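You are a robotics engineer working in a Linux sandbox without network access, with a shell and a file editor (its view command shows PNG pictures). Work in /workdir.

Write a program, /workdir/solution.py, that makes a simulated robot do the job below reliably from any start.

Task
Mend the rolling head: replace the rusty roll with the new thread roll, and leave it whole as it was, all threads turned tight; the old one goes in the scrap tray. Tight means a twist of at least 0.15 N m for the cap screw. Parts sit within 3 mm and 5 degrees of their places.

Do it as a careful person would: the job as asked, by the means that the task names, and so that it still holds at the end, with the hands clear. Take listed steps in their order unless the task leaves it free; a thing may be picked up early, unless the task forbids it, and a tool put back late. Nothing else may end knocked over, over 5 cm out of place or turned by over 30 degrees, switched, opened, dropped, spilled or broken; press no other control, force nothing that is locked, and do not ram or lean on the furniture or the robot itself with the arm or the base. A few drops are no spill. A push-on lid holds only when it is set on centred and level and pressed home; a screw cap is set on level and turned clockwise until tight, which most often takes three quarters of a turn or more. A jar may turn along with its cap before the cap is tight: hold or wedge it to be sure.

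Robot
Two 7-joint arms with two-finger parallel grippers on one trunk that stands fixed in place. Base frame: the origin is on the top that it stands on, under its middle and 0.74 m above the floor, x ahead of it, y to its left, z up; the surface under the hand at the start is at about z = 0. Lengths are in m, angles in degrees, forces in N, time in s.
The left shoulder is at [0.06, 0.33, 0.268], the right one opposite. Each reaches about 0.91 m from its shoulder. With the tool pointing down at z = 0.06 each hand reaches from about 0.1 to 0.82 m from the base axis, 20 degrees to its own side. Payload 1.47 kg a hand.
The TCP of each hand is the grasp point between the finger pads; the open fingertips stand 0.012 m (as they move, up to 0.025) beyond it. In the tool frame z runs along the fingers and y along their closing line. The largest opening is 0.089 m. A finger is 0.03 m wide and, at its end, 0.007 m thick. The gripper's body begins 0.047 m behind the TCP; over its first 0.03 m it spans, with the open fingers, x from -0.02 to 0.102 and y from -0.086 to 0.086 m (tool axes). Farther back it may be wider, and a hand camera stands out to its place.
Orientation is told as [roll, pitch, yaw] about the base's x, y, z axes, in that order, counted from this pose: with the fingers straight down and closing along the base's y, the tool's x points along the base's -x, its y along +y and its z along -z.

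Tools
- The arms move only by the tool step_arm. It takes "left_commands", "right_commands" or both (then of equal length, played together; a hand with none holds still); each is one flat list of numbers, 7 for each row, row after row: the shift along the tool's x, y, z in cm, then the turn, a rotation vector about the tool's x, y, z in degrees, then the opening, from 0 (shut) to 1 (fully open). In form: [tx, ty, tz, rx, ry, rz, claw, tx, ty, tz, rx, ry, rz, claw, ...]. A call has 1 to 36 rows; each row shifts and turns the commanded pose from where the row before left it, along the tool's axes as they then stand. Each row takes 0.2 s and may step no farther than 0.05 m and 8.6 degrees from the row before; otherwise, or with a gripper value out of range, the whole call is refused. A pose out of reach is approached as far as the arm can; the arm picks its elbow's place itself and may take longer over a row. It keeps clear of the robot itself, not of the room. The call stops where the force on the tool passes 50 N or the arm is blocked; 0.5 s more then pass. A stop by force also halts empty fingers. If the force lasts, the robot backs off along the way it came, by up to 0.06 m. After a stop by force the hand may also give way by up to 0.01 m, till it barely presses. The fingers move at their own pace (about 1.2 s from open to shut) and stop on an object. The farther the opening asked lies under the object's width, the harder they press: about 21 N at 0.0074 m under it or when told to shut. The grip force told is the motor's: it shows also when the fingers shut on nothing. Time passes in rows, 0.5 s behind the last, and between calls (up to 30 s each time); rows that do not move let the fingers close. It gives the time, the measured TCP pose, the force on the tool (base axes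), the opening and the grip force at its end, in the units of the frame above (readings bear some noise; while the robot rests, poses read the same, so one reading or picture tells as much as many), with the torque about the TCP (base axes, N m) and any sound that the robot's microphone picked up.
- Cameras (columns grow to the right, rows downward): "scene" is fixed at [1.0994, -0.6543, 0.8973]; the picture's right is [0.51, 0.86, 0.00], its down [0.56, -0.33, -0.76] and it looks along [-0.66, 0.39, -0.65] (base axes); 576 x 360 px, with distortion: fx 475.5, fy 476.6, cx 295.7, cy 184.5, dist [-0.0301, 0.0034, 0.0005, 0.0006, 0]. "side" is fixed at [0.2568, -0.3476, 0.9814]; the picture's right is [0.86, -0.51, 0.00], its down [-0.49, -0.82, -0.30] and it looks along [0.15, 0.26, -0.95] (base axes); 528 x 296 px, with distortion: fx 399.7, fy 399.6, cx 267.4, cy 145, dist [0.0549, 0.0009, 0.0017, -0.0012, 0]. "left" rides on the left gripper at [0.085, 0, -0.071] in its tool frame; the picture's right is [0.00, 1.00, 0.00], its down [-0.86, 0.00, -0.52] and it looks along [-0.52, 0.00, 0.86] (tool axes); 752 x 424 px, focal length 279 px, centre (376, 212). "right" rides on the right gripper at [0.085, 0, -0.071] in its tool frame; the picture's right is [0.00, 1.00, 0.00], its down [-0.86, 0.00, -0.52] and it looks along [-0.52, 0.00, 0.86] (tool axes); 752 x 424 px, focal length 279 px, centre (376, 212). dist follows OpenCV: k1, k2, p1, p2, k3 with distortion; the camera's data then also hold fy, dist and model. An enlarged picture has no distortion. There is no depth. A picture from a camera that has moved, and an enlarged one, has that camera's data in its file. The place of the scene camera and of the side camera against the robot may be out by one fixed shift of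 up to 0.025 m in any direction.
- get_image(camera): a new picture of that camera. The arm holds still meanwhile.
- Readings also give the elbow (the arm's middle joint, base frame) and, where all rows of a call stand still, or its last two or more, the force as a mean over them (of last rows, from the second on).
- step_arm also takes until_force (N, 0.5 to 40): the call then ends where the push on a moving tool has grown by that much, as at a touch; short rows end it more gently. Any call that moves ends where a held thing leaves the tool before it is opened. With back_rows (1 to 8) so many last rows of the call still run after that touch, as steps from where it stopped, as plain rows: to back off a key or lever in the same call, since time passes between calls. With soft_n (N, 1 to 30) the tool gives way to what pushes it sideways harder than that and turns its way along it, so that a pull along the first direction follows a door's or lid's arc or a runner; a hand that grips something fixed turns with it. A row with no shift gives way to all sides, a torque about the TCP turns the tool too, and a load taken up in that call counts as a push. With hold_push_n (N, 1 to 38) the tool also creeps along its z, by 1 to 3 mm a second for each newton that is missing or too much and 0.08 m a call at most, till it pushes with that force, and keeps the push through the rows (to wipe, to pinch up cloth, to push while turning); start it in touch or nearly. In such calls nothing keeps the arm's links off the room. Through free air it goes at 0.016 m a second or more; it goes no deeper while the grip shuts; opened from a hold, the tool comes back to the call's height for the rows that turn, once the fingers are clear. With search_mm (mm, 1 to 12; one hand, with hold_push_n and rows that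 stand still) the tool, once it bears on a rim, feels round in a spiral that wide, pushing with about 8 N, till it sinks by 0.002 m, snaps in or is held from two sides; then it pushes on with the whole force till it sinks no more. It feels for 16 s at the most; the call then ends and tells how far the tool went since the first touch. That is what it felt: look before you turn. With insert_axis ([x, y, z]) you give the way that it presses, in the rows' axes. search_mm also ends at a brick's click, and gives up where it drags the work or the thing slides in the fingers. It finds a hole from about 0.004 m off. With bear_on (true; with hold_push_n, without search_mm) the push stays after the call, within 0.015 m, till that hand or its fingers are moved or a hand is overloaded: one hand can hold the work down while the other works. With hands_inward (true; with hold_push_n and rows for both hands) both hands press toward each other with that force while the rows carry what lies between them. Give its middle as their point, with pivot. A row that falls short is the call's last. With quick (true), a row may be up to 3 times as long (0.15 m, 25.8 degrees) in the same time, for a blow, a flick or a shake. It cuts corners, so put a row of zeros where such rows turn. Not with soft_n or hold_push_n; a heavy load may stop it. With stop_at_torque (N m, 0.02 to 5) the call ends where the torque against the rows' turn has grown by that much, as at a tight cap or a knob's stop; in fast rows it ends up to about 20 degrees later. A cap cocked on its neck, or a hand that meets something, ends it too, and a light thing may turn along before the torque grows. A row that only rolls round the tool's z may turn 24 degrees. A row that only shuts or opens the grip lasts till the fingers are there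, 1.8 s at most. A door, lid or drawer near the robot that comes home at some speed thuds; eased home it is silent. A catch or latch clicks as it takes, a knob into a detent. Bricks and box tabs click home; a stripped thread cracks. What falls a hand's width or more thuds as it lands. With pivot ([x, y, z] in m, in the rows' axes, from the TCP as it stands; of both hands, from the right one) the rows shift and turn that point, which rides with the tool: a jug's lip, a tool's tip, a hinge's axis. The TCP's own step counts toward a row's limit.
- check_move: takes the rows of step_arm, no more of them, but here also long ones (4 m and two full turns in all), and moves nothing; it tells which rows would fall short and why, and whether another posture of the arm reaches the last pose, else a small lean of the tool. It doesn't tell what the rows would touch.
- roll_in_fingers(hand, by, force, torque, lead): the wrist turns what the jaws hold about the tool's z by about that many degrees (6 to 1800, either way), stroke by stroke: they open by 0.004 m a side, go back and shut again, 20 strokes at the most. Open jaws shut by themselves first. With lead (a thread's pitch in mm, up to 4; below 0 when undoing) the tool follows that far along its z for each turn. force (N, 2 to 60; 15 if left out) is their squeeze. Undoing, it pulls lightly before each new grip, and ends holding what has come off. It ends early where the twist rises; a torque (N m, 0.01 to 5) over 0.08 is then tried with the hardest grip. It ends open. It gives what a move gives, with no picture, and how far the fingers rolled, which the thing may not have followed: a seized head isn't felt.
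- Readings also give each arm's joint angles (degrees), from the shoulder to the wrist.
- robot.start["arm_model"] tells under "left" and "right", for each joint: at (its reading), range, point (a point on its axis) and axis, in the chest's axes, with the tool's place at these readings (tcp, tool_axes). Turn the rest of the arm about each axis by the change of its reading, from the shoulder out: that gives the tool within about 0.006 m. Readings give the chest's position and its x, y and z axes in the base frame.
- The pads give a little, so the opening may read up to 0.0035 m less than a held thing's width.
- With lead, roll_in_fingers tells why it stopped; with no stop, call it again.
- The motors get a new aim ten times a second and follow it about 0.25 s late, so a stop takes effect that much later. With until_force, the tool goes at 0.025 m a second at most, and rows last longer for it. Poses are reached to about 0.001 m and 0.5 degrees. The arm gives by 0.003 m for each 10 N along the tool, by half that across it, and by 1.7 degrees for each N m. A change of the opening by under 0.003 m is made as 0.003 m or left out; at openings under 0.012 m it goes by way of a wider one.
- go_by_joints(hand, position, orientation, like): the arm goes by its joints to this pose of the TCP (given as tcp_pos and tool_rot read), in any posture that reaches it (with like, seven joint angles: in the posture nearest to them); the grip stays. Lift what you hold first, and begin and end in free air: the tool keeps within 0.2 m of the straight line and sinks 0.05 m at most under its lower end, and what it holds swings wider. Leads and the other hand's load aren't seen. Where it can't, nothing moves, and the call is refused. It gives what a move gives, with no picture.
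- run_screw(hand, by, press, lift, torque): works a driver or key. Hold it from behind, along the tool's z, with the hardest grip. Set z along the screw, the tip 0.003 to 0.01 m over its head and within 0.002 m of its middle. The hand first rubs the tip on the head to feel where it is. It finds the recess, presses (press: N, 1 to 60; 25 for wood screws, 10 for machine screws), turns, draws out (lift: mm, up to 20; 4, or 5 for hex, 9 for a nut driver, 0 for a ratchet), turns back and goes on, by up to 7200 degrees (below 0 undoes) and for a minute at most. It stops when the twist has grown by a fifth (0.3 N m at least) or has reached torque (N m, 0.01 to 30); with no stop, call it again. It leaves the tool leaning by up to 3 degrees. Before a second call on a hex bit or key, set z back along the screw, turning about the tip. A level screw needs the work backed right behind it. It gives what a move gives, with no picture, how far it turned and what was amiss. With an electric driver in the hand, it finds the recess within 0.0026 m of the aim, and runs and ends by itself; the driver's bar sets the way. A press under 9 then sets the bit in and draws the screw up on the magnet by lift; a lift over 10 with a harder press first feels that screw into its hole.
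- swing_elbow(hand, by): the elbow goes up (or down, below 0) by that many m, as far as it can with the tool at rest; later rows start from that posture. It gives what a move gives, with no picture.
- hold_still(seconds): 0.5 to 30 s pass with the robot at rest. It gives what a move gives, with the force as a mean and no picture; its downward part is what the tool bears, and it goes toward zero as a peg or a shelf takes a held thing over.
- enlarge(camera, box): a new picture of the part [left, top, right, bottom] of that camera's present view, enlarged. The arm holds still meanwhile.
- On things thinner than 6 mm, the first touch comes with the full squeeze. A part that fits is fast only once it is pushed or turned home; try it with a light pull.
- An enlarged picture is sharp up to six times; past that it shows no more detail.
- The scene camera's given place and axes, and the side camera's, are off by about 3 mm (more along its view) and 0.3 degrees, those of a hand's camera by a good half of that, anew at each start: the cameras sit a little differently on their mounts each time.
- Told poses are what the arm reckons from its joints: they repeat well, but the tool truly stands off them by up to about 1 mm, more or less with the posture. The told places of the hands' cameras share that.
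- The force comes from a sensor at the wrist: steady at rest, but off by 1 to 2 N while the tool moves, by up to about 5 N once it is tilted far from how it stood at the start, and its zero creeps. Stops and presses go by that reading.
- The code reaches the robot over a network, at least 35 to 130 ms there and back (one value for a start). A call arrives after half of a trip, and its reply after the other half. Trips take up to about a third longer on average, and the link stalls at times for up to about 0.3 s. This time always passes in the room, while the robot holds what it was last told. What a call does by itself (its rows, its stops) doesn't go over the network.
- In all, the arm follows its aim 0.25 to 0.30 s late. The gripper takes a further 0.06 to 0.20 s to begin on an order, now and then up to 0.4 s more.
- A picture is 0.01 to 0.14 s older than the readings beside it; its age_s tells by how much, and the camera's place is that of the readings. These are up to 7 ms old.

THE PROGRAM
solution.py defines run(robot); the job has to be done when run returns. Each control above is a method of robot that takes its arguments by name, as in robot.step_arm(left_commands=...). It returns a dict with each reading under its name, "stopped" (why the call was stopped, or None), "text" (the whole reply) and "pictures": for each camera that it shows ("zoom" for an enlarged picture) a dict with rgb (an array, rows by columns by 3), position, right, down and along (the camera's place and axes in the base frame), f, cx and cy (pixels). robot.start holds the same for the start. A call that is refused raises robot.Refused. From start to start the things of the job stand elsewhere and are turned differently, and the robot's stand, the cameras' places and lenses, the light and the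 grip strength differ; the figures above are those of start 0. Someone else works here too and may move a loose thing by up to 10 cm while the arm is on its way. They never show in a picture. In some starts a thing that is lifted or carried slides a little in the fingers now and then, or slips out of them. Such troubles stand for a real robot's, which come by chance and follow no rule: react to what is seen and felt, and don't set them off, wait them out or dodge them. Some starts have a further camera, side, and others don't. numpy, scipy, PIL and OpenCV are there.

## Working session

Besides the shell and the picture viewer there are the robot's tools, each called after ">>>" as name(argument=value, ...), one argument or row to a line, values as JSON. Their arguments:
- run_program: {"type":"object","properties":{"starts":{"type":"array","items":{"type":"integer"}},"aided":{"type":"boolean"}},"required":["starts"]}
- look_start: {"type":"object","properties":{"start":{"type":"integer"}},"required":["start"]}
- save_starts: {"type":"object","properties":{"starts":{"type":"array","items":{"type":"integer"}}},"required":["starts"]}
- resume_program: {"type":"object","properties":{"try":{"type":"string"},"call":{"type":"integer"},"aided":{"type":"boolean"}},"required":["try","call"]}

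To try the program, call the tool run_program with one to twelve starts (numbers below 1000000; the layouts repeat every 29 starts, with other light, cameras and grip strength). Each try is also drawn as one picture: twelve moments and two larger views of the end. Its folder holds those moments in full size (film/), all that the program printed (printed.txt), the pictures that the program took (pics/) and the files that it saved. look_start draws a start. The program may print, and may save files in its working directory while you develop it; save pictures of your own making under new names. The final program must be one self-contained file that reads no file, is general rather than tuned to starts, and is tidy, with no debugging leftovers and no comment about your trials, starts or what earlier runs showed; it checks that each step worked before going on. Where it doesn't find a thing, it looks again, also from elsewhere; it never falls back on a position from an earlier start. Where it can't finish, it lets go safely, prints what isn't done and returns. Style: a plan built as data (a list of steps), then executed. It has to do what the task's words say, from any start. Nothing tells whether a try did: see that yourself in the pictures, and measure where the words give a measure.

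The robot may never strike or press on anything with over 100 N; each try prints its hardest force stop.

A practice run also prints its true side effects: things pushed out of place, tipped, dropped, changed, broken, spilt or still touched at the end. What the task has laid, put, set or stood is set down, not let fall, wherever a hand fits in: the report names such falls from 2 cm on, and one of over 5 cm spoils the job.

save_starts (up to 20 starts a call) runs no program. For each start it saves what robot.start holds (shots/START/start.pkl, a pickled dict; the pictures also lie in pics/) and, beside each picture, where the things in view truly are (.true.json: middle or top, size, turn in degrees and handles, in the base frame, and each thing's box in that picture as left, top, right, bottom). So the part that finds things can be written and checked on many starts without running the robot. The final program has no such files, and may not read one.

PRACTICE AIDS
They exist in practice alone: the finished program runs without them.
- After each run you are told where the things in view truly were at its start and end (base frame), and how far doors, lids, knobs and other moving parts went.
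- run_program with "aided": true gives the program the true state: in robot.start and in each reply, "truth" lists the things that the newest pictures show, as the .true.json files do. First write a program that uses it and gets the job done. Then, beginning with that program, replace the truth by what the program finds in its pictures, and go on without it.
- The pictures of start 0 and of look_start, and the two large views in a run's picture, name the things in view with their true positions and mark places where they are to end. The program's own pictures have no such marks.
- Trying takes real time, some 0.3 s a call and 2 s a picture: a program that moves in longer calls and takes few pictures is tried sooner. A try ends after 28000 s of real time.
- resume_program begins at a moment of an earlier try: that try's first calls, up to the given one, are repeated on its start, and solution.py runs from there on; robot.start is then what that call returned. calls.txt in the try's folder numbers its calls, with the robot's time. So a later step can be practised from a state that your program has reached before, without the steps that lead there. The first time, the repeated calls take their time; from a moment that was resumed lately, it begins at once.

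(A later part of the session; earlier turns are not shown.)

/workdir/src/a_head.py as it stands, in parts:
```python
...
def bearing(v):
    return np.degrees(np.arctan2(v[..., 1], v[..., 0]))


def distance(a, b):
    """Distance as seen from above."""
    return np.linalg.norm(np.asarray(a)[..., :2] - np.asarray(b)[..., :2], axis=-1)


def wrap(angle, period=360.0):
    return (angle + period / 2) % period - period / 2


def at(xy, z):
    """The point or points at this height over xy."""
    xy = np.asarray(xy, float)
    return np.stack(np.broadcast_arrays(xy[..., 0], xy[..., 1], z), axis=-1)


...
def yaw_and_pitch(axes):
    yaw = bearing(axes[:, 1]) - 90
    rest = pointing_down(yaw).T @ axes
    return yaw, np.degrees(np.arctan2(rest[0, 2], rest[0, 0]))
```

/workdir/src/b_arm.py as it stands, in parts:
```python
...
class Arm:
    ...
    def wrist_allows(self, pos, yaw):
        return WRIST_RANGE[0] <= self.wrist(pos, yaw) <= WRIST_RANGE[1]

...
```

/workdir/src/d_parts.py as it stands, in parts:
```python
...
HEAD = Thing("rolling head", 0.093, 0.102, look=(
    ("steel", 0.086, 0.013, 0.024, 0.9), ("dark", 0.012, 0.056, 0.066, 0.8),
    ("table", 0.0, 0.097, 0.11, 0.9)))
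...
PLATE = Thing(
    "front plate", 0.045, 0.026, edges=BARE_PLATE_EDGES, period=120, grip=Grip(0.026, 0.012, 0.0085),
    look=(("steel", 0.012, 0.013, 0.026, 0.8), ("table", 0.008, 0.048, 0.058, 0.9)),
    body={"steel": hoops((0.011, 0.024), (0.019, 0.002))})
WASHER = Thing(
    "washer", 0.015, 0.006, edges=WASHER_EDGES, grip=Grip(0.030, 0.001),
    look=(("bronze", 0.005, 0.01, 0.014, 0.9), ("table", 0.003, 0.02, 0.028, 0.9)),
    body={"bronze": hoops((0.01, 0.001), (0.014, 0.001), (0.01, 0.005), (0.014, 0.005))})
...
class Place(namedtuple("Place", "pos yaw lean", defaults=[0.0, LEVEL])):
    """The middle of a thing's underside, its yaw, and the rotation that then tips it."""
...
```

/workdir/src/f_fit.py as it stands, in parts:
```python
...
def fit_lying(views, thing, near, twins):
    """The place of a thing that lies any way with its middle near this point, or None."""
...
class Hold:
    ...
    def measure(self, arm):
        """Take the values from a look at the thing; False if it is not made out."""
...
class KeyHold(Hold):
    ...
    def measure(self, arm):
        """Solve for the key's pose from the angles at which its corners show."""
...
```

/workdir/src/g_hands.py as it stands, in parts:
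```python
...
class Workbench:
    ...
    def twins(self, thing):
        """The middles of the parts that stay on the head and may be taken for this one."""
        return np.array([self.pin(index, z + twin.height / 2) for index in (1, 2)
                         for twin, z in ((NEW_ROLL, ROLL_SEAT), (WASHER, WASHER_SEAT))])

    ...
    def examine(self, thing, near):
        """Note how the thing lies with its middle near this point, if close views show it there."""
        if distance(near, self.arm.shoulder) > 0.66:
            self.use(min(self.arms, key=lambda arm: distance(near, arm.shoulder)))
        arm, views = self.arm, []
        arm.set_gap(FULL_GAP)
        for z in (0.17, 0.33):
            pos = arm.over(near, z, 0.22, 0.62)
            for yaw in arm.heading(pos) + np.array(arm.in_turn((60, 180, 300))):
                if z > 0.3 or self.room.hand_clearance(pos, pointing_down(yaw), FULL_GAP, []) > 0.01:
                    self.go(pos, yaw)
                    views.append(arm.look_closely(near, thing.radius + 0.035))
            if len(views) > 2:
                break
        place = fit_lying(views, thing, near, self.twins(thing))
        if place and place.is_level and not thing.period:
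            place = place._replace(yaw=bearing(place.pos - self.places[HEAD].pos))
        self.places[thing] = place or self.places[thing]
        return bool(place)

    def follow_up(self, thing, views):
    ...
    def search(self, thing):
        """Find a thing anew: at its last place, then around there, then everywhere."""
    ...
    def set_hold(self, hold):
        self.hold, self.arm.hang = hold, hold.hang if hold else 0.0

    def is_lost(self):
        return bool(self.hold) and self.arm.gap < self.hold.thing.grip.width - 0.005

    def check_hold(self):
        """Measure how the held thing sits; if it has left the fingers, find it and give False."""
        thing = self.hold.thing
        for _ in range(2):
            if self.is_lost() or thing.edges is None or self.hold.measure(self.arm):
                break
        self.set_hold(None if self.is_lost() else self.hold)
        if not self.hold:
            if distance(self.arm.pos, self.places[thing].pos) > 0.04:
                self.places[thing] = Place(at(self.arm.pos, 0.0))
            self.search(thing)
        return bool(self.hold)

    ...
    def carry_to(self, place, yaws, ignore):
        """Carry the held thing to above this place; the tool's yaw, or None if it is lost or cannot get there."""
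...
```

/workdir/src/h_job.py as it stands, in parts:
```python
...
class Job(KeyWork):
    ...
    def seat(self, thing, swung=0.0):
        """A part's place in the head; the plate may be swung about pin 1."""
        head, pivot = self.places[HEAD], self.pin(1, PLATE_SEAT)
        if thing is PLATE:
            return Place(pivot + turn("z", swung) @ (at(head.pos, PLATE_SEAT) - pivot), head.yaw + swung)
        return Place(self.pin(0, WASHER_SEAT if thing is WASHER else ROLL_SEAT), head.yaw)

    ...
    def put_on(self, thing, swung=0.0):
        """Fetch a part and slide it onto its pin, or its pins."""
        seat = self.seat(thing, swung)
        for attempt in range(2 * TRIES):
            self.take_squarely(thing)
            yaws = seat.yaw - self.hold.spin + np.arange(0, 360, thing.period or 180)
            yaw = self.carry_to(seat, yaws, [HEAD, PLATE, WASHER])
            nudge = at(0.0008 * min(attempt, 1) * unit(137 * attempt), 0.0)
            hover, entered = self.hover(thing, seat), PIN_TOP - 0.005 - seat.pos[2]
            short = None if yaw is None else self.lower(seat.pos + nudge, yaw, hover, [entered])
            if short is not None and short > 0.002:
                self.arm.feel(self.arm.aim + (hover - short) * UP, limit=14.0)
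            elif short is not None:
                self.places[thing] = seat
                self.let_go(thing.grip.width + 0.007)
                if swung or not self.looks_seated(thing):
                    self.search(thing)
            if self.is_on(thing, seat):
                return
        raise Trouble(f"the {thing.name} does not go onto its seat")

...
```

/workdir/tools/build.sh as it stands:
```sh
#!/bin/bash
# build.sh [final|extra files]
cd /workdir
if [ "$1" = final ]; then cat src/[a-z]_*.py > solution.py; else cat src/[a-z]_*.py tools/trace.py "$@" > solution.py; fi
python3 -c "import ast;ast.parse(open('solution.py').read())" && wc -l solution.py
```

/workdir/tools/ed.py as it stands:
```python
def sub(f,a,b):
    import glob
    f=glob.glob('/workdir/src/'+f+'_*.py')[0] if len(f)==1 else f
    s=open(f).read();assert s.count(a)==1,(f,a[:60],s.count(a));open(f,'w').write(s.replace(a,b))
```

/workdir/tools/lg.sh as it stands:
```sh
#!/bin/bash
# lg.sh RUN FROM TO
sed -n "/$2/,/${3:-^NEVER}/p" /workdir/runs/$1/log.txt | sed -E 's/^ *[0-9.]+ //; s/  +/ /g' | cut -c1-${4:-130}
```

```bash
cd /workdir && tools/lg.sh 028_start87 "== lift" "== spin cap screw 1" 150
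```

```text
#121 == lift the front plate off
#121 > try_to_take front_plate
#122 choose_grip front_plate -> (224.9,0) 
#126 feel [383.1 -182.8 113.3] miss [-0.3 0.5 -0.1] dF [ 0.1 -0.1 0.2] gap 32.3 elb 0.02
#127 grasp front_plate,224.9,0,0.033 -> True 
#128 feel [383.1 -182.8 132.3] miss [-0.1 0.2 -0.3] dF [-0.4 -0.2 -2.8] gap 26.1 elb 0.02
#128 lift P([389.1 -176.8 76.0],224.9),224.9 -> True 
#129 measure -> True front plate [8.0 0.0 11.6 0.2 -0.0] q0.81 pic1 err [-7.5 -0.4 -0.6] tilt 0
#129 try_to_take -> True 
#129 == rest the front plate on the other two pins
#132 measure -> True front plate [7.9 -0.2 11.3 -0.3 0.0] q0.85 pic2 err [-7.5 -0.1 0.3] tilt 0
#133 feel [413.3 -162.6 114.3] miss [-0.2 -0.3 1.1] dF [-0.5 -0.1 1.5] gap 26.1 elb 0.00
#134 feel [413.2 -162.6 111.8] miss [-0.2 -0.1 1.9] dF [-0.5 -0.6 3.8] gap 26.1 elb 0.00
#134 lower [411.0 -154.9 76.0],284.9,0.017,(0.001) -> 0.0004112 
#136 > search front_plate
#136 > examine front_plate,[411.0 -154.9 89.0]
#144 fit_lying (_,_,_),front_plate,[411.0 -154.9 89.0] -> P([410.7 -155.2 75.2],164.7,lean10>45) q0.85 pic5 true [414.0 -161.0 68.0] tilt 10
#144 examine -> True 
#144 == lay the washer aside
#144 > try_to_take washer
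#145 choose_grip washer -> (224.9,0) 
#149 feel [367.1 -198.7 96.1] miss [0.2 -0.1 -0.4] dF [-0.1 -0.2 0. ] gap 36.3 elb 0.01
#150 grasp washer,224.9,0,0.037 -> True 
#151 feel [367.1 -198.7 116.1] miss [0.3 0.6 -0.3] dF [ 0.1 -0.1 -1. ] gap 30.0 elb 0.01
#151 lift P([367.1 -198.7 70.0],224.9),224.9 -> True 
#152 measure -> True washer [-0.8 0.1 20.9 0.0 -0.0] q0.92 pic6 err [0.6 -0.4 -1.1] tilt 0
#152 try_to_take -> True 
#152 > set_aside 
#152 > try_to_set_down [298.0 -290.0 0.0]
#156 measure -> True washer [-0.7 -0.2 20.7 0.3 -0.0] q0.92 pic7 err [-0.2 0.0 -0.9] tilt 0
#158 feel [297.5 -290.7 38.6] miss [0.9 0.1 0.2] dF [-0.1 -0.5 -0.2] gap 30.0 elb 0.06
#159 measure -> True washer [-0.9 -0.1 20.9 -0.0 -0.0] q0.95 pic8 err [0.1 -0.2 -1.1] tilt 0
#160 feel [297.6 -290.8 25.4] miss [1.1 0.1 0.5] dF [-0.4 -0.3 2.4] gap 30.0 elb 0.05
#160 lower [298.0 -290.0 0.0],69.54,0.012 -> -0.0009543 
#162 == put the rusty roll in the scrap tray
#162 > try_to_take rusty_roll
#163 choose_grip rusty_roll -> (224.9,0) 
#164 ! swing_elbow
#168 feel [367.1 -198.7 70.6] miss [0.4 -0.5 0.1] dF [ 0.4 0. -0.1] gap 52.5 elb -0.01
#169 grasp rusty_roll,224.9,0,0.053 -> True 
#170 feel [367.1 -198.7 116.6] miss [0.2 0.2 0.1] dF [ 0.6 0.2 -2.8] gap 45.9 elb -0.02
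#170 lift P([367.1 -198.7 44.0],224.9),224.9 -> True 
#171 measure -> True rusty roll [0.2 0.1 0.9 0.2 -0.0] q0.76 pic9 err [-0.8 0.1 -0.2] tilt 0
#171 try_to_take -> True 
#171 > find_tray 
#175 fit_oblong scrap_tray,[226.2 -2.8 0.0] -> P([225.8 -3.6 0.0],132.1) 
#175 find_tray -> P([225.8 -3.6 0.0],132.1) 
#176 measure -> True rusty roll [0.4 0.1 0.8 0.4 0.0] q0.73 pic11 err [-1.2 0.0 -0.2] tilt 0
#176 > try_to_set_down [225.8 -3.6 4.0],[222.1 402.1],(scrap_tray)
#179 measure -> True rusty roll [0.2 0.1 0.8 0.2 -0.0] q0.74 pic12 err [-0.3 -0.2 -0.6] tilt 0
#181 feel [225.6 -3.6 42.8] miss [0.4 -0.5 0.3] dF [-0.2 -0.1 0.6] gap 45.9 elb -0.00
#182 measure -> True rusty roll [0.1 0.1 0.8 -0.1 -0.0] q0.83 pic13 err [0.0 -0.1 0.3] tilt 0
#183 feel [225.7 -3.6 29.3] miss [0.4 0.1 1.8] dF [-0.3 -0.5 4.3] gap 45.9 elb -0.01
#183 lower [225.8 -3.6 4.0],222.1,0.012 -> 0.0003101 
#185 > search rusty_roll
#185 > examine rusty_roll,[225.8 -3.6 17.0]
#193 fit_lying (_,_,_),rusty_roll,[225.8 -3.6 17.0] -> P([225.6 -3.8 3.4],-157.8) q0.83 pic16 true [226.0 -3.0 4.0] tilt 0
#193 examine -> True 
#193 > find_tray 
#197 fit_oblong scrap_tray,[225.8 -3.6 0.0] -> P([225.8 -3.5 0.0],132.5) 
#197 find_tray -> P([225.8 -3.5 0.0],132.5) 
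#197 == put the new roll on
#197 > try_to_take new_roll
#198 choose_grip new_roll -> (203.3,-15) 
#201 sighting (_),new_roll -> [234.0 -256.6] pic18
#203 fit_standing new_roll,[234.0 -256.6 0.0],0.008 -> P([233.0 -257.4 0.0],-0.0) q0.88 pic19 true [233.0 -257.0 0.0] tilt 0
#206 feel [233.7 -257.1 27.6] miss [0.5 -0.2 0.3] dF [0.6 0.4 0.5] gap 60.1 elb -0.01
#207 grasp new_roll,203.3,-15,0.06 -> True 
#208 feel [233.7 -257.1 42.6] miss [0.0 -0.4 0.3] dF [ 0.7 0.4 -2.2] gap 45.9 elb -0.01
#208 lift P([233.0 -257.4 0.0],0.0),203.3 -> True 
#209 measure -> True new roll [-0.3 0.1 2.1 14.9 -0.0] q0.82 pic20 err [-0.0 0.1 -0.0] tilt 0
#209 try_to_take -> True 
#209 > set_aside 
#209 > try_to_set_down [234.0 -162.0 0.0]
#213 measure -> True new roll [-0.4 0.1 1.9 14.8 -0.0] q0.82 pic21 err [-0.4 0.5 -0.1] tilt 0
#215 feel [233.2 -161.7 39.8] miss [-0.2 0.4 1.0] dF [ 0.1 -0.3 -0.2] gap 45.9 elb -0.02
#216 measure -> True new roll [-0.3 0.0 2.0 14.8 0.0] q0.85 pic22 err [-0.5 -0.1 0.1] tilt 1
#217 feel [233.3 -161.6 26.4] miss [0.1 -0.1 1.6] dF [-0.4 -0.1 2.1] gap 45.9 elb -0.01
#217 lower [234.0 -162.0 0.0],329,0.012 -> 0.0001467 
#219 > try_to_take new_roll
#220 choose_grip new_roll -> (344,0) 
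#223 sighting (_),new_roll -> [232.4 -162.4] pic23
#225 fit_standing new_roll,[232.4 -162.4 0.0],0.008 -> P([234.2 -162.0 0.0],0.0) q0.93 pic24 true [234.0 -162.0 0.0] tilt 0
#228 feel [234.2 -162.0 26.6] miss [-0.5 0.2 -0.3] dF [-0.1 -0.5 0.1] gap 60.4 elb -0.04
#229 grasp new_roll,344,0,0.06 -> True 
#230 feel [234.2 -162.0 41.6] miss [-0.5 -0.4 0.4] dF [-0.7 0.3 -2.2] gap 45.9 elb -0.05
#230 lift P([234.2 -162.0 0.0],329.0),344 -> True 
#231 measure -> True new roll [0.1 -0.2 0.3 0.1 -0.0] q0.88 pic25 err [-0.2 0.6 -0.3] tilt 0
#231 try_to_take -> True 
#234 ! swing_elbow
#236 measure -> True new roll [0.2 0.2 0.5 0.2 -0.0] q0.85 pic26 err [-0.6 -0.6 0.0] tilt 0
#238 feel [366.9 -198.6 114.5] miss [-0.3 0.0 -0.5] dF [-0.4 0.4 -0.2] gap 45.9 elb -0.01
#239 measure -> True new roll [0.1 -0.1 0.5 0.2 -0.0] q0.88 pic27 err [-0.1 -0.7 -0.5] tilt 0
#240 feel [367.2 -198.8 103.5] miss [-0.5 0.4 -0.7] dF [ 0.1 0.4 -0.3] gap 45.9 elb -0.01
#241 feel [367.2 -198.8 69.0] miss [0.1 0.1 1.4] dF [-0.3 -0.2 4.4] gap 45.9 elb -0.01
#241 lower [367.1 -198.7 44.0],224.9,0.044,(0.033) -> -8.793e-05 
#246 fit_rise -> 0.0007321 q0.53 pic28
#246 looks_seated new_roll -> True 
#246 == put the washer on
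#246 > try_to_take washer
#247 choose_grip washer -> (54.54,0) 
#250 sighting (_),washer -> [298.0 -291.0] pic29
#252 fit_standing washer,[298.0 -291.0 0.0],0.008 -> P([299.1 -290.2 -0.0],-0.0) q0.87 pic30 true [299.0 -290.0 0.0] tilt 0
#255 feel [299.1 -290.2 26.1] miss [0.1 -0.2 -0.1] dF [-0.1 0.1 -0.4] gap 44.6 elb 0.03
#256 grasp washer,54.54,0,0.044 -> True 
#257 feel [299.1 -290.2 41.1] miss [-0.6 -0.1 0.0] dF [ 0. 0.2 -1. ] gap 30.0 elb 0.03
#257 lift P([299.1 -290.2 -0.0],69.5),54.54 -> True 
#258 measure -> True washer [-0.0 -0.1 20.9 0.3 0.0] q0.95 pic31 err [-0.5 -0.1 -0.8] tilt 0
#258 try_to_take -> True 
#262 measure -> True washer [-0.1 0.0 20.9 0.3 0.0] q0.92 pic32 err [0.2 -0.3 -1.0] tilt 0
#264 feel [367.3 -198.5 114.9] miss [-0.8 -0.2 -0.5] dF [ 0. -0.3 -0.2] gap 30.0 elb -0.02
#265 measure -> True washer [-0.1 0.1 20.9 0.3 0.0] q0.88 pic33 err [1.1 -0.2 -0.5] tilt 0
#266 feel [367.2 -198.5 103.9] miss [-0.7 -0.1 -0.4] dF [-0.1 -0.1 0. ] gap 30.0 elb -0.01
#267 feel [367.2 -198.5 95.4] miss [-0.1 -0.2 0.9] dF [-0.2 -0.6 2.1] gap 30.0 elb -0.01
#267 lower [367.1 -198.7 70.0],224.9,0.018,(0.007) -> -0.0006212 
#272 fit_rise -> -0.0004903 q0.62 pic34
#272 looks_seated washer -> True 
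#272 == put the front plate on
#272 > try_to_take front_plate
#273 choose_grip front_plate -> (224.7,-9.526) 
#277 feel [421.1 -144.9 110.5] miss [-0.3 0.0 -0.3] dF [-0.1 -0.1 0. ] gap 33.3 elb 0.01
#278 grasp front_plate,224.7,-9.526,0.033 -> True 
#279 press [416.3 -149.1 114.5] miss [0.1 -0.4 -1.6] dF [ 0.2 1. -2.5] dM [ 0.05 -0.08 -0.03]
#280 press [416.4 -149.0 114.5] miss [-0.1 -0.4 -1.6] dF [ 0.7 0.6 -2.7] dM [ 0.04 -0.09 -0.03]
#281 feel [416.4 -149.0 134.3] miss [0.1 0.2 -0.3] dF [ 0. 0. -2.9] gap 26.1 elb -0.00
#281 lift P([410.7 -155.2 75.2],164.7,lean10>45),224.7 -> True 
#282 measure -> True front plate [-10.0 -0.0 11.9 10.2 -59.5] q0.74 pic35 err [-4.0 6.9 0.3] tilt 10
#282 try_to_take -> True 
#285 measure -> True front plate [-10.2 0.1 11.7 10.1 -59.4] q0.78 pic36 err [-3.4 7.1 1.2] tilt 0
#286 feel [386.0 -165.1 112.7] miss [0.1 -0.2 -0.4] dF [0.1 0.1 0.6] gap 26.1 elb -0.00
#287 feel [386.0 -165.0 110.2] miss [0.1 -0.2 1.9] dF [-1.5 -0.7 5.6] gap 26.1 elb -0.00
#287 lower [389.1 -176.8 76.0],284.4,0.017,(0.001) -> 0.0003641 
#292 fit_rise -> -6.197e-05 q0.77 pic37
#292 looks_seated front_plate -> True 
#292 == spin cap screw 1 in
```

```bash
cd /workdir && python3 - <<'E'
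exec(open('tools/ed.py').read())
sub('g', """        place = fit_lying(views, thing, near, self.twins(thing))
        if place and place.is_level and not thing.period:
            place = place._replace(yaw=bearing(place.pos - self.places[HEAD].pos))
        self.places[thing] = place or self.places[thing]
        return bool(place)
""", """        place, was = fit_lying(views, thing, near, self.twins(thing)), self.places[thing]
        if place and thing.period:
            place = place._replace(yaw=was.yaw + wrap(place.yaw - was.yaw, thing.period))
        elif place and place.is_level:
            place = place._replace(yaw=bearing(place.pos - self.places[HEAD].pos))
        self.places[thing] = place or was
        return bool(place)
""")
sub('g', """        thing = self.hold.thing
        for _ in range(2):
            if self.is_lost() or thing.edges is None or self.hold.measure(self.arm):
                break
        self.set_hold(None if self.is_lost() else self.hold)
        if not self.hold:
            if distance(self.arm.pos, self.places[thing].pos) > 0.04:
                self.places[thing] = Place(at(self.arm.pos, 0.0))
            self.search(thing)
""", """        arm, hold, thing = self.arm, self.hold, self.hold.thing
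        for _ in range(2):
            if self.is_lost() or thing.edges is None or hold.measure(arm):
                break
        self.set_hold(None if self.is_lost() else hold)
        if not self.hold:
            last = self.places[thing].pos
            self.places[thing] = Place(last if distance(arm.pos, last) < 0.04 else at(arm.pos, 0.0),
                                       yaw_and_pitch(arm.axes)[0] + hold.spin)
            self.search(thing)
""")
sub('h', """            yaw = self.carry_to(seat, yaws, [HEAD, PLATE, WASHER])
""", """            if thing is PLATE and self.arm.wrist_allows(seat.pos, yaws[0]):
                yaws = yaws[:1]
            yaw = self.carry_to(seat, yaws, [HEAD, PLATE, WASHER])
""")
sub('h', "                self.places[thing] = seat\n", "                self.places[thing] = Place(seat.pos, yaw + self.hold.spin)\n")
E
tools/build.sh; tools/lg.sh 028_start87 "== spin cap screw 3" "END" 130 | grep -v "^#[0-9]* twist.*gap 1[0-3]" | head -90
```

```text
1944 solution.py
#362 == spin cap screw 3 in
#364 fit_rise -> 0.00738 q0.94 pic42
#364 > spin 2,-1,0.0076
#368 feel [378.7 -137.6 111.5] miss [-0.2 -0.3 -0.0] dF [0. 0.1 0.1] gap 18.2 elb -0.00
#393 press [387.6 -140.7 111.5] miss [0.1 0.2 0.1] dF [ 1.3 -1.2 2.4] dM [-0.09 0. 0.03]
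#395 spin -> turning 
#397 fit_rise -> -0.0001043 q0.97 pic43
#397 == tighten cap screw 1
#397 > take_key 
#401 fit_oblong hex_key,[556.3 -304.3 180.0] -> P([558.2 -302.7 0.0],134.9) 
#405 fit_oblong hex_key,[558.2 -302.7 0.0] -> P([554.2 -299.5 0.0],135.2) 
#407 feel [554.2 -299.5 99.0] miss [-0.5 0.0 -0.6] dF [-0.3 0.2 -0.1] gap 39.9 elb 0.00
#409 feel [554.2 -299.5 149.0] miss [-0.3 0.0 -0.1] dF [-0.1 -0.2 -0.5] gap 17.5 elb -0.00
#412 measure -> True hex key [1.3 0.0 -4.1 0.3 0.0] q0.97 pic46 err [0.9 -0.5 -1.2] tilt 0
#412 > try_key 0,-1,0
#415 feel [367.3 -199.9 189.9] miss [-0.3 0.2 -1.0] dF [ 0.3 -0.1 0. ] gap 17.5 elb -0.01
#416 press [367.3 -199.9 182.7] miss [-0.1 0.2 2.6] dF [-2.3 -1.1 7. ] dM [-0.08 0.18 0.01]
#417 ! step_arm stopped in row 17 (right hand): the torque grew by the amount asked; the commanded pose is now the measured one
#417 twist -0.000 dF [ 0. 0.3 -0.1] z 182.3 gap 17.5
#418 press [366.1 -199.4 182.7] miss [-0.3 -0.1 -0.4] dF [ 0.3 0.5 -1.8] dM [ 0.01 -0.03 0.07]
#418 twist 0.070 dF [ 0.3 0.5 -1.8] z 182.3 gap 17.5
#419 press [366.1 -199.4 182.7] miss [-0.4 -0.1 -0.4] dF [ 1.1 -0.5 -2.4] dM [0.15 0.14 0.46]
#419 twist 0.462 dF [ 1.1 -0.5 -2.4] z 182.3 gap 17.5
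#420 press [366.2 -199.5 182.7] miss [-0.2 -0.0 1.0] dF [-0.5 -0.2 -0.1] dM [-0.02 -0.01 0. ]
#421 feel [366.2 -199.5 202.7] miss [-0.4 0.2 0.5] dF [-0.2 0.2 -0.1] gap 17.5 elb 0.01
#421 try_key -> True 
#421 == tighten cap screw 2
#421 > try_key 1,-1,0
#425 feel [419.2 -186.1 189.9] miss [0.0 0.2 0.1] dF [-0.1 0.1 0.3] gap 17.5 elb -0.00
#426 press [419.2 -186.1 182.7] miss [0.0 0.0 2.8] dF [-2.1 -0.9 6.5] dM [-0.05 0.16 0. ]
#427 ! step_arm stopped in row 15 (right hand): the torque grew by the amount asked; the commanded pose is now the measured one
#427 twist -0.000 dF [-0.2 0.2 0.5] z 182.3 gap 17.5
#428 press [418.1 -185.7 182.7] miss [-0.4 0.2 -0.4] dF [ 0.2 -0.2 -2. ] dM [ 0.05 -0.09 0.37]
#428 twist 0.370 dF [ 0.2 -0.2 -2. ] z 182.3 gap 17.5
#429 press [418.2 -185.8 182.7] miss [-0.4 -0.1 0.6] dF [0. 0. 0.] dM [ 0. 0.02 -0.01]
#430 feel [418.2 -185.8 202.7] miss [-0.2 0.4 0.1] dF [ 0.1 -0.1 0. ] gap 17.5 elb 0.00
#430 try_key -> True 
#430 == tighten cap screw 3
#430 > try_key 2,-1,0
#434 feel [381.4 -148.0 189.9] miss [0.2 0.2 -0.2] dF [0. 0.3 0.3] gap 17.5 elb -0.00
#435 press [381.4 -148.0 182.7] miss [0.2 0.3 2.7] dF [-2.5 -0.9 6.5] dM [-0.15 0.26 0.01]
#436 ! step_arm stopped in row 17 (right hand): the torque grew by the amount asked; the commanded pose is now the measured one
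#436 twist 0.009 dF [0. 0.7 0.9] z 182.5 gap 17.5
#437 press [380.1 -147.6 182.7] miss [-0.3 -0.2 -0.2] dF [ 2.2 0. -2. ] dM [ 0. -0.01 0.39]
#437 twist 0.392 dF [ 2.2 0. -2. ] z 182.5 gap 17.5
#438 press [380.2 -147.7 182.7] miss [-0.2 0.2 0.7] dF [-0.4 0.1 0.7] dM [-0.06 0.04 0. ]
#439 feel [380.2 -147.7 202.7] miss [-0.2 0.3 0.1] dF [-0.3 0.4 0.5] gap 17.5 elb 0.01
#439 try_key -> True 
#439 == put the hex key back
#439 > holster (135.2)
#442 measure -> True hex key [1.3 0.0 -4.6 0.3 0.0] q0.97 pic47 err [-0.3 0.5 0.1] tilt 0
#445 fit_standing key_holder,[558.2 -302.7 0.0],0.008 -> P([555.4 -300.6 0.0],-0.0) q0.54 pic48 
#447 feel [554.4 -299.7 96.4] miss [0.3 0.2 1.8] dF [-0.1 -0.3 3.5] gap 17.5 elb 0.01
#453 fit_oblong hex_key,[558.2 -302.7 180.0] -> P([551.6 -298.5 0.0],136.1) 
#453 == inspect the head
#456 fit_rise -> -0.0001375 q0.85 pic50
#456 looks_seated front_plate -> True 
#458 fit_rise -> 0.000345 q0.94 pic51
#460 fit_rise -> -8.828e-05 q0.97 pic52
#462 fit_rise -> 0.0004475 q0.97 pic53
#462 == draw the hand back
#465 END
```

>>> run_program(
  starts=[89,91,95,96,101,108,88,90],
  aided=true,
)

```text
start 89: the program ran to its end; ended at 1260 s after 585 calls; force stops 0; side effects: none; picture: runs/029_start89/film.png
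truly, at the start (base frame, m): thread roll middle [0.217, 0.326, 0.013], turned -120.0 degrees; bronze thrust washer middle [0.296, 0.128, 0.073], turned -135.0 degrees; thread roll middle [0.31, 0.076, 0.057], turned -135.0 degrees; bronze thrust washer middle [0.31, 0.076, 0.073], turned -135.0 degrees; thread roll middle [0.348, 0.114, 0.057], turned -135.0 degrees; bronze thrust washer middle [0.348, 0.114, 0.073], turned -135.0 degrees; front plate middle [0.313, 0.111, 0.089], turned -135.0 degrees; cap screw middle [0.296, 0.128, 0.082], turned -135.0 degrees; cap screw middle [0.31, 0.076, 0.082], turned -135.0 degrees; cap screw middle [0.348, 0.114, 0.082], turned -135.0 degrees; rusty roll middle [0.296, 0.128, 0.057], turned -135.0 degrees; scrap tray top [0.443, 0.287, 0.004], turned -162.0 degrees; leaflet middle [0.574, 0.0, 0.133], turned -135.0 degrees; scrap tray middle [0.443, 0.287, 0.015], turned -162.0 degrees; tee handled hex key middle [0.194, -0.06, 0.058], turned -135.0 degrees
truly, at the end (base frame, m): thread roll middle [0.297, 0.128, 0.057], turned -163.0 degrees; bronze thrust washer middle [0.296, 0.128, 0.073], turned -135.0 degrees; thread roll middle [0.31, 0.076, 0.057], turned -135.0 degrees; bronze thrust washer middle [0.31, 0.076, 0.073], turned -135.0 degrees; thread roll middle [0.348, 0.114, 0.057], turned -135.0 degrees; bronze thrust washer middle [0.348, 0.114, 0.073], turned -135.0 degrees; front plate middle [0.313, 0.112, 0.089], turned -135.0 degrees; cap screw middle [0.296, 0.128, 0.082], turned -112.0 degrees; cap screw middle [0.31, 0.076, 0.082], turned -115.0 degrees; cap screw middle [0.348, 0.114, 0.082], turned -105.0 degrees; rusty roll middle [0.443, 0.285, 0.017], turned -130.0 degrees; scrap tray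 top [0.443, 0.287, 0.004], turned -162.0 degrees
The rolling head is mended.

start 91: the program ran to its end; ended at 972 s after 406 calls; force stops 0; side effects: none; picture: runs/029_start91/film.png
truly, at the start (base frame, m): thread roll middle [0.326, 0.192, 0.013], turned 141.0 degrees; thread roll middle [0.239, 0.005, 0.057], turned -135.0 degrees; thread roll middle [0.277, 0.043, 0.057], turned -135.0 degrees; bronze thrust washer middle [0.277, 0.043, 0.073], turned -135.0 degrees; front plate middle [0.242, 0.041, 0.089], turned -135.0 degrees; cap screw middle [0.226, 0.057, 0.082], turned -135.0 degrees; cap screw middle [0.239, 0.005, 0.082], turned -135.0 degrees; cap screw middle [0.277, 0.043, 0.082], turned -135.0 degrees; rusty roll middle [0.226, 0.057, 0.057], turned -135.0 degrees; scrap tray top [0.466, 0.162, 0.004], turned -135.0 degrees; scrap tray middle [0.466, 0.162, 0.015], turned -135.0 degrees; leaflet middle [0.481, -0.07, 0.133], turned -136.0 degrees; tee handled hex key middle [0.124, -0.131, 0.058], turned -135.0 degrees
truly, at the end (base frame, m): thread roll middle [0.226, 0.057, 0.057], turned 78.0 degrees; thread roll middle [0.239, 0.005, 0.057], turned -135.0 degrees; bronze thrust washer middle [0.239, 0.005, 0.073], turned -135.0 degrees; thread roll middle [0.277, 0.043, 0.057], turned -135.0 degrees; bronze thrust washer middle [0.277, 0.043, 0.073], turned -135.0 degrees; front plate middle [0.242, 0.041, 0.089], turned -135.0 degrees; cap screw middle [0.226, 0.057, 0.082], turned -93.0 degrees; cap screw middle [0.239, 0.005, 0.082], turned -106.0 degrees; cap screw middle [0.277, 0.043, 0.082], turned -113.0 degrees; rusty roll middle [0.467, 0.162, 0.017], turned -135.0 degrees; scrap tray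 top [0.466, 0.162, 0.004], turned -135.0 degrees
Stopped: the hand does not get to its place.  Not done: tighten cap screw 1; tighten cap screw 2; tighten cap screw 3; put the hex key back; inspect the head; draw the hand back.

start 95: the program ran to its end; ended at 1132 s after 574 calls; force stops 0; side effects: none; picture: runs/029_start95/film.png
truly, at the start (base frame, m): thread roll middle [0.362, 0.318, 0.013], turned -173.0 degrees; bronze thrust washer middle [0.296, 0.199, 0.073], turned -135.0 degrees; thread roll middle [0.31, 0.147, 0.057], turned -135.0 degrees; bronze thrust washer middle [0.31, 0.147, 0.073], turned -135.0 degrees; thread roll middle [0.348, 0.185, 0.057], turned -135.0 degrees; bronze thrust washer middle [0.348, 0.185, 0.073], turned -135.0 degrees; front plate middle [0.313, 0.182, 0.089], turned -135.0 degrees; cap screw middle [0.296, 0.199, 0.082], turned -135.0 degrees; cap screw middle [0.31, 0.147, 0.082], turned -135.0 degrees; cap screw middle [0.348, 0.185, 0.082], turned -135.0 degrees; rusty roll middle [0.296, 0.199, 0.057], turned -135.0 degrees; scrap tray top [0.55, 0.279, 0.004], turned -155.0 degrees; leaflet middle [0.411, -0.091, 0.133], turned -151.0 degrees; tee handled hex key middle [0.194, 0.011, 0.058], turned -135.0 degrees; scrap tray middle [0.55, 0.279, 0.015], turned -155.0 degrees
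truly, at the end (base frame, m): 
Stopped: the washer cannot be picked up.  Not done: put the washer on; put the front plate on; spin cap screw 1 in; spin cap screw 2 in; spin cap screw 3 in; tighten cap screw 1; tighten cap screw 2; tighten cap screw 3; put the hex key back; inspect the head; draw the hand back.

start 96: the program ran to its end; ended at 1088 s after 489 calls; force stops 0; side effects: none; picture: runs/029_start96/film.png
truly, at the start (base frame, m): thread roll middle [0.036, -0.128, 0.013], turned -88.0 degrees; thread roll middle [0.216, -0.177, 0.057], turned -90.0 degrees; bronze thrust washer middle [0.216, -0.177, 0.073], turned -90.0 degrees; thread roll middle [0.216, -0.123, 0.057], turned -90.0 degrees; bronze thrust washer middle [0.216, -0.123, 0.073], turned -90.0 degrees; front plate middle [0.192, -0.15, 0.089], turned -90.0 degrees; cap screw middle [0.169, -0.15, 0.082], turned -90.0 degrees; cap screw middle [0.216, -0.177, 0.082], turned -90.0 degrees; cap screw middle [0.216, -0.123, 0.082], turned -90.0 degrees; rusty roll middle [0.169, -0.15, 0.057], turned -90.0 degrees; scrap tray top [0.169, 0.093, 0.004], turned -58.0 degrees; tee handled hex key middle [0.23, -0.355, 0.058], turned -90.0 degrees; leaflet middle [0.508, -0.096, 0.133], turned -92.0 degrees; scrap tray middle [0.169, 0.093, 0.015], turned -58.0 degrees
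truly, at the end (base frame, m): thread roll middle [0.169, -0.15, 0.057], turned -96.0 degrees; thread roll middle [0.216, -0.177, 0.057], turned -90.0 degrees; bronze thrust washer middle [0.216, -0.177, 0.073], turned -90.0 degrees; thread roll middle [0.216, -0.123, 0.057], turned -90.0 degrees; bronze thrust washer middle [0.216, -0.123, 0.073], turned -90.0 degrees; front plate middle [0.192, -0.15, 0.089], turned -90.0 degrees; cap screw middle [0.169, -0.15, 0.082], turned -51.0 degrees; cap screw middle [0.216, -0.177, 0.082], turned -51.0 degrees; cap screw middle [0.216, -0.123, 0.082], turned -59.0 degrees; rusty roll middle [0.169, 0.094, 0.017], turned -58.0 degrees; scrap tray top [0.169, 0.093, 0.004], turned -58.0 degrees
The rolling head is mended.

start 101: the program ran to its end; ended at 1013 s after 460 calls; force stops 0; side effects: none; picture: runs/029_start101/film.png
truly, at the start (base frame, m): thread roll middle [0.148, -0.211, 0.013], turned -78.0 degrees; bronze thrust washer middle [0.296, -0.128, 0.073], turned -45.0 degrees; thread roll middle [0.348, -0.114, 0.057], turned -45.0 degrees; bronze thrust washer middle [0.348, -0.114, 0.073], turned -45.0 degrees; thread roll middle [0.31, -0.076, 0.057], turned -45.0 degrees; front plate middle [0.313, -0.112, 0.089], turned -45.0 degrees; cap screw middle [0.296, -0.128, 0.082], turned -45.0 degrees; cap screw middle [0.348, -0.114, 0.082], turned -45.0 degrees; cap screw middle [0.31, -0.076, 0.082], turned -45.0 degrees; rusty roll middle [0.296, -0.128, 0.057], turned -45.0 degrees; scrap tray top [0.155, 0.111, 0.004], turned -66.0 degrees; leaflet middle [0.563, -0.02, 0.133], turned -59.0 degrees; tee handled hex key middle [0.484, -0.23, 0.058], turned -45.0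 degrees
truly, at the end (base frame, m): thread roll middle [0.296, -0.128, 0.057], turned -137.0 degrees; bronze thrust washer middle [0.297, -0.128, 0.073], turned -30.0 degrees; thread roll middle [0.348, -0.114, 0.057], turned -45.0 degrees; bronze thrust washer middle [0.348, -0.114, 0.073], turned -45.0 degrees; thread roll middle [0.31, -0.076, 0.057], turned -45.0 degrees; bronze thrust washer middle [0.31, -0.076, 0.073], turned -45.0 degrees; front plate middle [0.313, -0.112, 0.089], turned -45.0 degrees; cap screw middle [0.296, -0.128, 0.082], turned -16.0 degrees; cap screw middle [0.348, -0.114, 0.082], turned -16.0 degrees; cap screw middle [0.31, -0.076, 0.082], turned -27.0 degrees; rusty roll middle [0.154, 0.113, 0.017], turned -66.0 degrees; scrap tray top [0.155, 0.111, 0.004], turned -66.0 degrees
The rolling head is mended.

start 108: the program ran to its end; ended at 1006 s after 464 calls; force stops 0; side effects: none; picture: runs/029_start108/film.png
truly, at the start (base frame, m): thread roll middle [0.484, -0.202, 0.013], turned 44.0 degrees; bronze thrust washer middle [0.332, -0.234, 0.073], turned -45.0 degrees; thread roll middle [0.383, -0.22, 0.057], turned -45.0 degrees; bronze thrust washer middle [0.383, -0.22, 0.073], turned -45.0 degrees; thread roll middle [0.346, -0.182, 0.057], turned -45.0 degrees; bronze thrust washer middle [0.346, -0.182, 0.073], turned -45.0 degrees; front plate middle [0.348, -0.218, 0.089], turned -45.0 degrees; cap screw middle [0.332, -0.234, 0.082], turned -45.0 degrees; cap screw middle [0.383, -0.22, 0.082], turned -45.0 degrees; cap screw middle [0.346, -0.182, 0.082], turned -45.0 degrees; rusty roll middle [0.332, -0.234, 0.057], turned -45.0 degrees; scrap tray top [0.205, -0.085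, 0.004], turned 79.0 degrees; tee handled hex key middle [0.52, -0.336, 0.058], turned -45.0 degrees; leaflet middle [0.593, -0.026, 0.133], turned -45.0 degrees
truly, at the end (base frame, m): thread roll middle [0.332, -0.234, 0.057], turned 102.0 degrees; bronze thrust washer middle [0.332, -0.234, 0.073], turned -122.0 degrees; thread roll middle [0.383, -0.22, 0.057], turned -45.0 degrees; bronze thrust washer middle [0.383, -0.22, 0.073], turned -45.0 degrees; thread roll middle [0.346, -0.182, 0.057], turned -45.0 degrees; bronze thrust washer middle [0.346, -0.182, 0.073], turned -45.0 degrees; front plate middle [0.348, -0.218, 0.089], turned -45.0 degrees; cap screw middle [0.332, -0.234, 0.082], turned -22.0 degrees; cap screw middle [0.383, -0.22, 0.082], turned -36.0 degrees; cap screw middle [0.346, -0.182, 0.082], turned -46.0 degrees; rusty roll middle [0.206, -0.082, 0.017], turned 79.0 degrees; scrap tray top [0.205, -0.085, 0.004], turned 79.0 degrees
The rolling head is mended.

start 88: the program ran to its end; ended at 1023 s after 444 calls; force stops 0; side effects: none; picture: runs/029_start88/film.png
truly, at the start (base frame, m): thread roll middle [0.284, -0.291, 0.013], turned 11.0 degrees; bronze thrust washer middle [0.367, -0.199, 0.073], turned -45.0 degrees; thread roll middle [0.419, -0.185, 0.057], turned -45.0 degrees; bronze thrust washer middle [0.419, -0.185, 0.073], turned -45.0 degrees; thread roll middle [0.381, -0.147, 0.057], turned -45.0 degrees; bronze thrust washer middle [0.381, -0.147, 0.073], turned -45.0 degrees; front plate middle [0.383, -0.182, 0.089], turned -45.0 degrees; cap screw middle [0.367, -0.199, 0.082], turned -45.0 degrees; cap screw middle [0.419, -0.185, 0.082], turned -45.0 degrees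; cap screw middle [0.381, -0.147, 0.082], turned -45.0 degrees; rusty roll middle [0.367, -0.199, 0.057], turned -45.0 degrees; scrap tray top [0.275, -0.078, 0.004], turned -145.0 degrees; leaflet middle [0.567, 0.018, 0.133], turned -47.0 degrees; tee handled hex key middle [0.555, -0.301, 0.058], turned -45.0 degrees; scrap tray middle [0.275, -0.078, 0.015], turned -145.0 degrees
truly, at the end (base frame, m): thread roll middle [0.367, -0.199, 0.057], turned 167.0 degrees; bronze thrust washer middle [0.367, -0.199, 0.073], turned -45.0 degrees; thread roll middle [0.419, -0.185, 0.057], turned -45.0 degrees; bronze thrust washer middle [0.419, -0.185, 0.073], turned -45.0 degrees; thread roll middle [0.381, -0.147, 0.057], turned -45.0 degrees; bronze thrust washer middle [0.381, -0.147, 0.073], turned -45.0 degrees; front plate middle [0.384, -0.182, 0.089], turned -45.0 degrees; cap screw middle [0.367, -0.199, 0.082], turned -15.0 degrees; cap screw middle [0.419, -0.185, 0.082], turned -12.0 degrees; cap screw middle [0.381, -0.147, 0.082], turned -16.0 degrees; rusty roll middle [0.277, -0.077, 0.017], turned 35.0 degrees; scrap tray top [0.275, -0.078, 0.004], turned -145.0 degrees
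The rolling head is mended.

start 90: the program ran to its end; ended at 1055 s after 459 calls; force stops 0; side effects: none; picture: runs/029_start90/film.png
truly, at the start (base frame, m): thread roll middle [0.157, -0.138, 0.013], turned -20.0 degrees; bronze thrust washer middle [0.367, -0.199, 0.073], turned -45.0 degrees; thread roll middle [0.419, -0.185, 0.057], turned -45.0 degrees; thread roll middle [0.381, -0.147, 0.057], turned -45.0 degrees; bronze thrust washer middle [0.381, -0.147, 0.073], turned -45.0 degrees; front plate middle [0.383, -0.182, 0.089], turned -45.0 degrees; cap screw middle [0.367, -0.199, 0.082], turned -45.0 degrees; cap screw middle [0.419, -0.185, 0.082], turned -45.0 degrees; cap screw middle [0.381, -0.147, 0.082], turned -45.0 degrees; rusty roll middle [0.367, -0.199, 0.057], turned -45.0 degrees; scrap tray top [0.242, 0.012, 0.004], turned 136.0 degrees; leaflet middle [0.592, -0.047, 0.133], turned -51.0 degrees; tee handled hex key middle [0.555, -0.301, 0.058], turned -45.0 degrees; scrap tray middle [0.242, 0.012, 0.015], turned 136.0 degrees
truly, at the end (base frame, m): thread roll middle [0.367, -0.199, 0.057], turned -38.0 degrees; bronze thrust washer middle [0.367, -0.198, 0.073], turned -45.0 degrees; thread roll middle [0.419, -0.185, 0.057], turned -45.0 degrees; bronze thrust washer middle [0.419, -0.185, 0.073], turned -45.0 degrees; thread roll middle [0.381, -0.147, 0.057], turned -45.0 degrees; bronze thrust washer middle [0.381, -0.147, 0.073], turned -45.0 degrees; front plate middle [0.384, -0.182, 0.089], turned -45.0 degrees; cap screw middle [0.367, -0.199, 0.082], turned -20.0 degrees; cap screw middle [0.419, -0.185, 0.082], turned -20.0 degrees; cap screw middle [0.381, -0.147, 0.082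], turned -17.0 degrees; rusty roll middle [0.241, 0.013, 0.017], turned -45.0 degrees; scrap tray top [0.242, 0.012, 0.004], turned 136.0 degrees
The rolling head is mended.
```

```bash
cd /workdir; tools/lg.sh 029_start91 "== tighten cap screw 1" "END" 200 | head -30; echo; tools/lg.sh 029_start95 "== lay the washer" "== put the rusty" 170 | head -40;  tools/lg.sh 029_start95 "== put the washer" "END" 170 | head -50
```

```text
#381 == tighten cap screw 1
#381 > take_key 
#385 fit_oblong hex_key,[122.6 -131.9 180.0] -> P([122.6 -131.1 0.0],-136.1) 
#389 fit_oblong hex_key,[122.6 -131.1 0.0] -> P([121.7 -131.0 0.0],-135.3) 
#391 feel [121.7 -131.0 99.0] miss [0.3 0.2 -0.1] dF [ 0. -0.1 0. ] gap 40.1 elb 0.04
#393 feel [121.7 -131.0 149.0] miss [0.2 0.2 0.4] dF [ 0. -0.1 -0.9] gap 17.5 elb 0.02
#395 ! step_arm left hand out of reach, approached as far as the arm can: row 3 (row 3: the arm would meet the other arm; short by 0.003 m and 1.0 degrees)
#396 > put_key_back 
#396 > holster (-135.3)
#397 ! step_arm left hand out of reach, approached as far as the arm can: row 1 (row 1: the arm would meet the other arm; short by 0.005 m and 4.0 degrees)
#398 ! step_arm left hand out of reach, approached as far as the arm can: row 1 (row 1: the arm would meet the other arm; short by 0.005 m and 4.0 degrees)
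#399 ! step_arm left hand out of reach, approached as far as the arm can: row 1 (row 1: the arm would meet the other arm; short by 0.004 m and 0.0 degrees)
#400 ! step_arm left hand out of reach, approached as far as the arm can: row 1 (row 1: the arm would meet the other arm; short by 0.005 m and 0.0 degrees)
#400 feel [75.0 -147.0 20.0] miss [0.0 0.0 219.4] dF [ 0.1 -0.1 -0.6] gap 17.5 elb 0.00
#404 ! swing_elbow
#406 END

#162 == lay the washer aside
#162 > try_to_take washer
#163 choose_grip washer -> (134.9,0) 
#167 feel [296.2 198.4 96.1] miss [-0.2 0.1 0.2] dF [0.2 0.2 0.1] gap 36.5 elb 0.02
#168 grasp washer,134.9,0,0.037 -> True 
#169 feel [296.2 198.4 116.1] miss [0.0 -0.2 -0.1] dF [ 0. 0. -0.4] gap 30.0 elb 0.02
#169 lift P([296.2 198.4 70.0],134.9),134.9 -> True 
#170 measure -> True washer [-0.5 0.2 21.2 0.2 -0.0] q0.91 pic22 err [0.7 0.1 -1.2] tilt 0
#170 try_to_take -> True 
#170 > set_aside 
#170 > try_to_set_down [298.0 358.0 0.0]
#173 ! step_arm heard: thud | stopped in row 23 (left hand): the held thing left the tool; the commanded pose is now the measured one
#173 > search washer
#176 truth bronze thrus [247.0 290.0 3.0] tilt 180 pic23
#176 truth bronze thrus [310.0 147.0 73.0] tilt 0 pic23
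#176 truth bronze thrus [348.0 185.0 73.0] tilt 0 pic23
#178 truth bronze thrus [247.0 290.0 3.0] tilt 180 pic24
#178 truth bronze thrus [310.0 147.0 73.0] tilt 0 pic24
#178 truth bronze thrus [348.0 185.0 73.0] tilt 0 pic24
#180 truth bronze thrus [247.0 290.0 3.0] tilt 180 pic25
#180 truth bronze thrus [310.0 147.0 73.0] tilt 0 pic25
#180 truth bronze thrus [348.0 185.0 73.0] tilt 0 pic25
#181 ! swing_elbow
#183 truth bronze thrus [247.0 290.0 3.0] tilt 180 pic26
#183 truth bronze thrus [310.0 147.0 73.0] tilt 0 pic26
#183 truth bronze thrus [348.0 185.0 73.0] tilt 0 pic26
#183 sighting (_,_,_,_),washer -> [247.3 290.7] pic26
#183 leads (_,_,_,_),washer -> ([248.0 290.0 5.0],[258.0 304.0 55.0]) 
#183 > examine washer,[247.3 290.7 3.0]
#185 ! swing_elbow
#187 truth bronze thrus [247.0 290.0 3.0] tilt 180 pic27
#187 truth bronze thrus [310.0 147.0 73.0] tilt 0 pic27
#187 truth bronze thrus [348.0 185.0 73.0] tilt 0 pic27
#189 truth bronze thrus [247.0 290.0 3.0] tilt 180 pic28
#189 truth bronze thrus [310.0 147.0 73.0] tilt 0 pic28
#189 truth bronze thrus [348.0 185.0 73.0] tilt 0 pic28
#190 ! swing_elbow
#192 truth bronze thrus [247.0 290.0 3.0] tilt 180 pic29
#192 truth bronze thrus [310.0 147.0 73.0] tilt 0 pic29
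#192 truth bronze thrus [348.0 185.0 73.0] tilt 0 pic29
#255 == put the washer on
#255 > try_to_take washer
#256 choose_grip washer -> (177.9,-15) 
#259 sighting (_),washer -> [248.0 290.0] pic45
#261 fit_standing washer,[248.0 290.0 0.0],0.008 -> P([247.1 290.1 -0.0],-0.0) q0.85 pic46 true [247.0 290.0 0.0] tilt 180
#264 feel [251.0 289.9 29.1] miss [0.2 0.3 -0.1] dF [ 0.5 -0.1 0.1] gap 44.3 elb 0.04
#265 grasp washer,177.9,-15,0.044 -> False 
#267 > search washer
#275 ! swing_elbow
#277 sighting (_,_,_,_),washer -> [245.0 277.0] pic50
#277 leads (_,_,_,_),washer -> ([244.0 276.0 5.0],[260.0 282.0 55.0]) 
#277 > examine washer,[245.0 277.0 3.0]
#279 ! swing_elbow
#285 fit_lying (_,_,_),washer,[245.0 277.0 3.0] -> P([245.0 276.8 0.0],82.0) q0.85 pic53 true [245.0 277.0 0.0] tilt 180
#285 examine -> True 
#285 try_to_take -> False 
#285 > try_to_take washer
#286 choose_grip washer -> (173.9,-15) 
#287 ! swing_elbow
#290 sighting (_),washer -> [245.0 277.0] pic54
#292 fit_standing washer,[245.0 277.0 0.0],0.008 -> P([244.9 277.1 -0.2],-0.0) q0.92 pic55 true [245.0 277.0 0.0] tilt 180
#295 feel [248.8 276.7 29.1] miss [-0.4 -0.3 0.1] dF [ 0. -0.2 -0.2] gap 44.3 elb 0.03
#296 grasp washer,173.9,-15,0.044 -> False 
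#298 > search washer
#302 ! swing_elbow
#307 ! swing_elbow
#309 sighting (_,_,_,_),washer -> [243.0 265.0] pic59
#309 leads (_,_,_,_),washer -> ([244.0 266.0 5.0],[260.0 260.0 55.0]) 
#309 > examine washer,[243.0 265.0 3.0]
#311 ! swing_elbow
#317 fit_lying (_,_,_),washer,[243.0 265.0 3.0] -> P([242.9 265.4 0.0],131.4) q0.92 pic62 
#317 examine -> True 
#317 try_to_take -> False 
#317 > try_to_take washer
#318 choose_grip washer -> (150.6,-15) 
#319 ! swing_elbow
#322 sighting (_),washer -> [244.0 265.0] pic63
#324 fit_standing washer,[244.0 265.0 0.0],0.008 -> P([243.1 265.3 -0.0],-0.0) q0.74 pic64 
#327 ! step_arm stopped in row 3 (left hand): the force on the tool changed by as much as was asked; the commanded pose now lies on the row's line, as far along as the to
#327 feel [246.5 263.4 29.1] miss [4.0 -1.9 14.7] dF [-0.6 1.3 0.4] gap 44.3 elb 0.03
#327 grasp washer,150.6,-15,0.044 -> False 
#329 > search washer
#332 ! swing_elbow
#339 ! swing_elbow
#341 sighting (_,_,_,_),washer -> [243.0 265.0] pic68
#341 leads (_,_,_,_),washer -> ([244.0 266.0 5.0],[258.0 256.0 55.0]) 
#341 > examine washer,[243.0 265.0 3.0]
#343 ! swing_elbow
#349 fit_lying (_,_,_),washer,[243.0 265.0 3.0] -> P([243.1 265.5 0.0],153.4) q0.74 pic71 
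#349 examine -> True 
```

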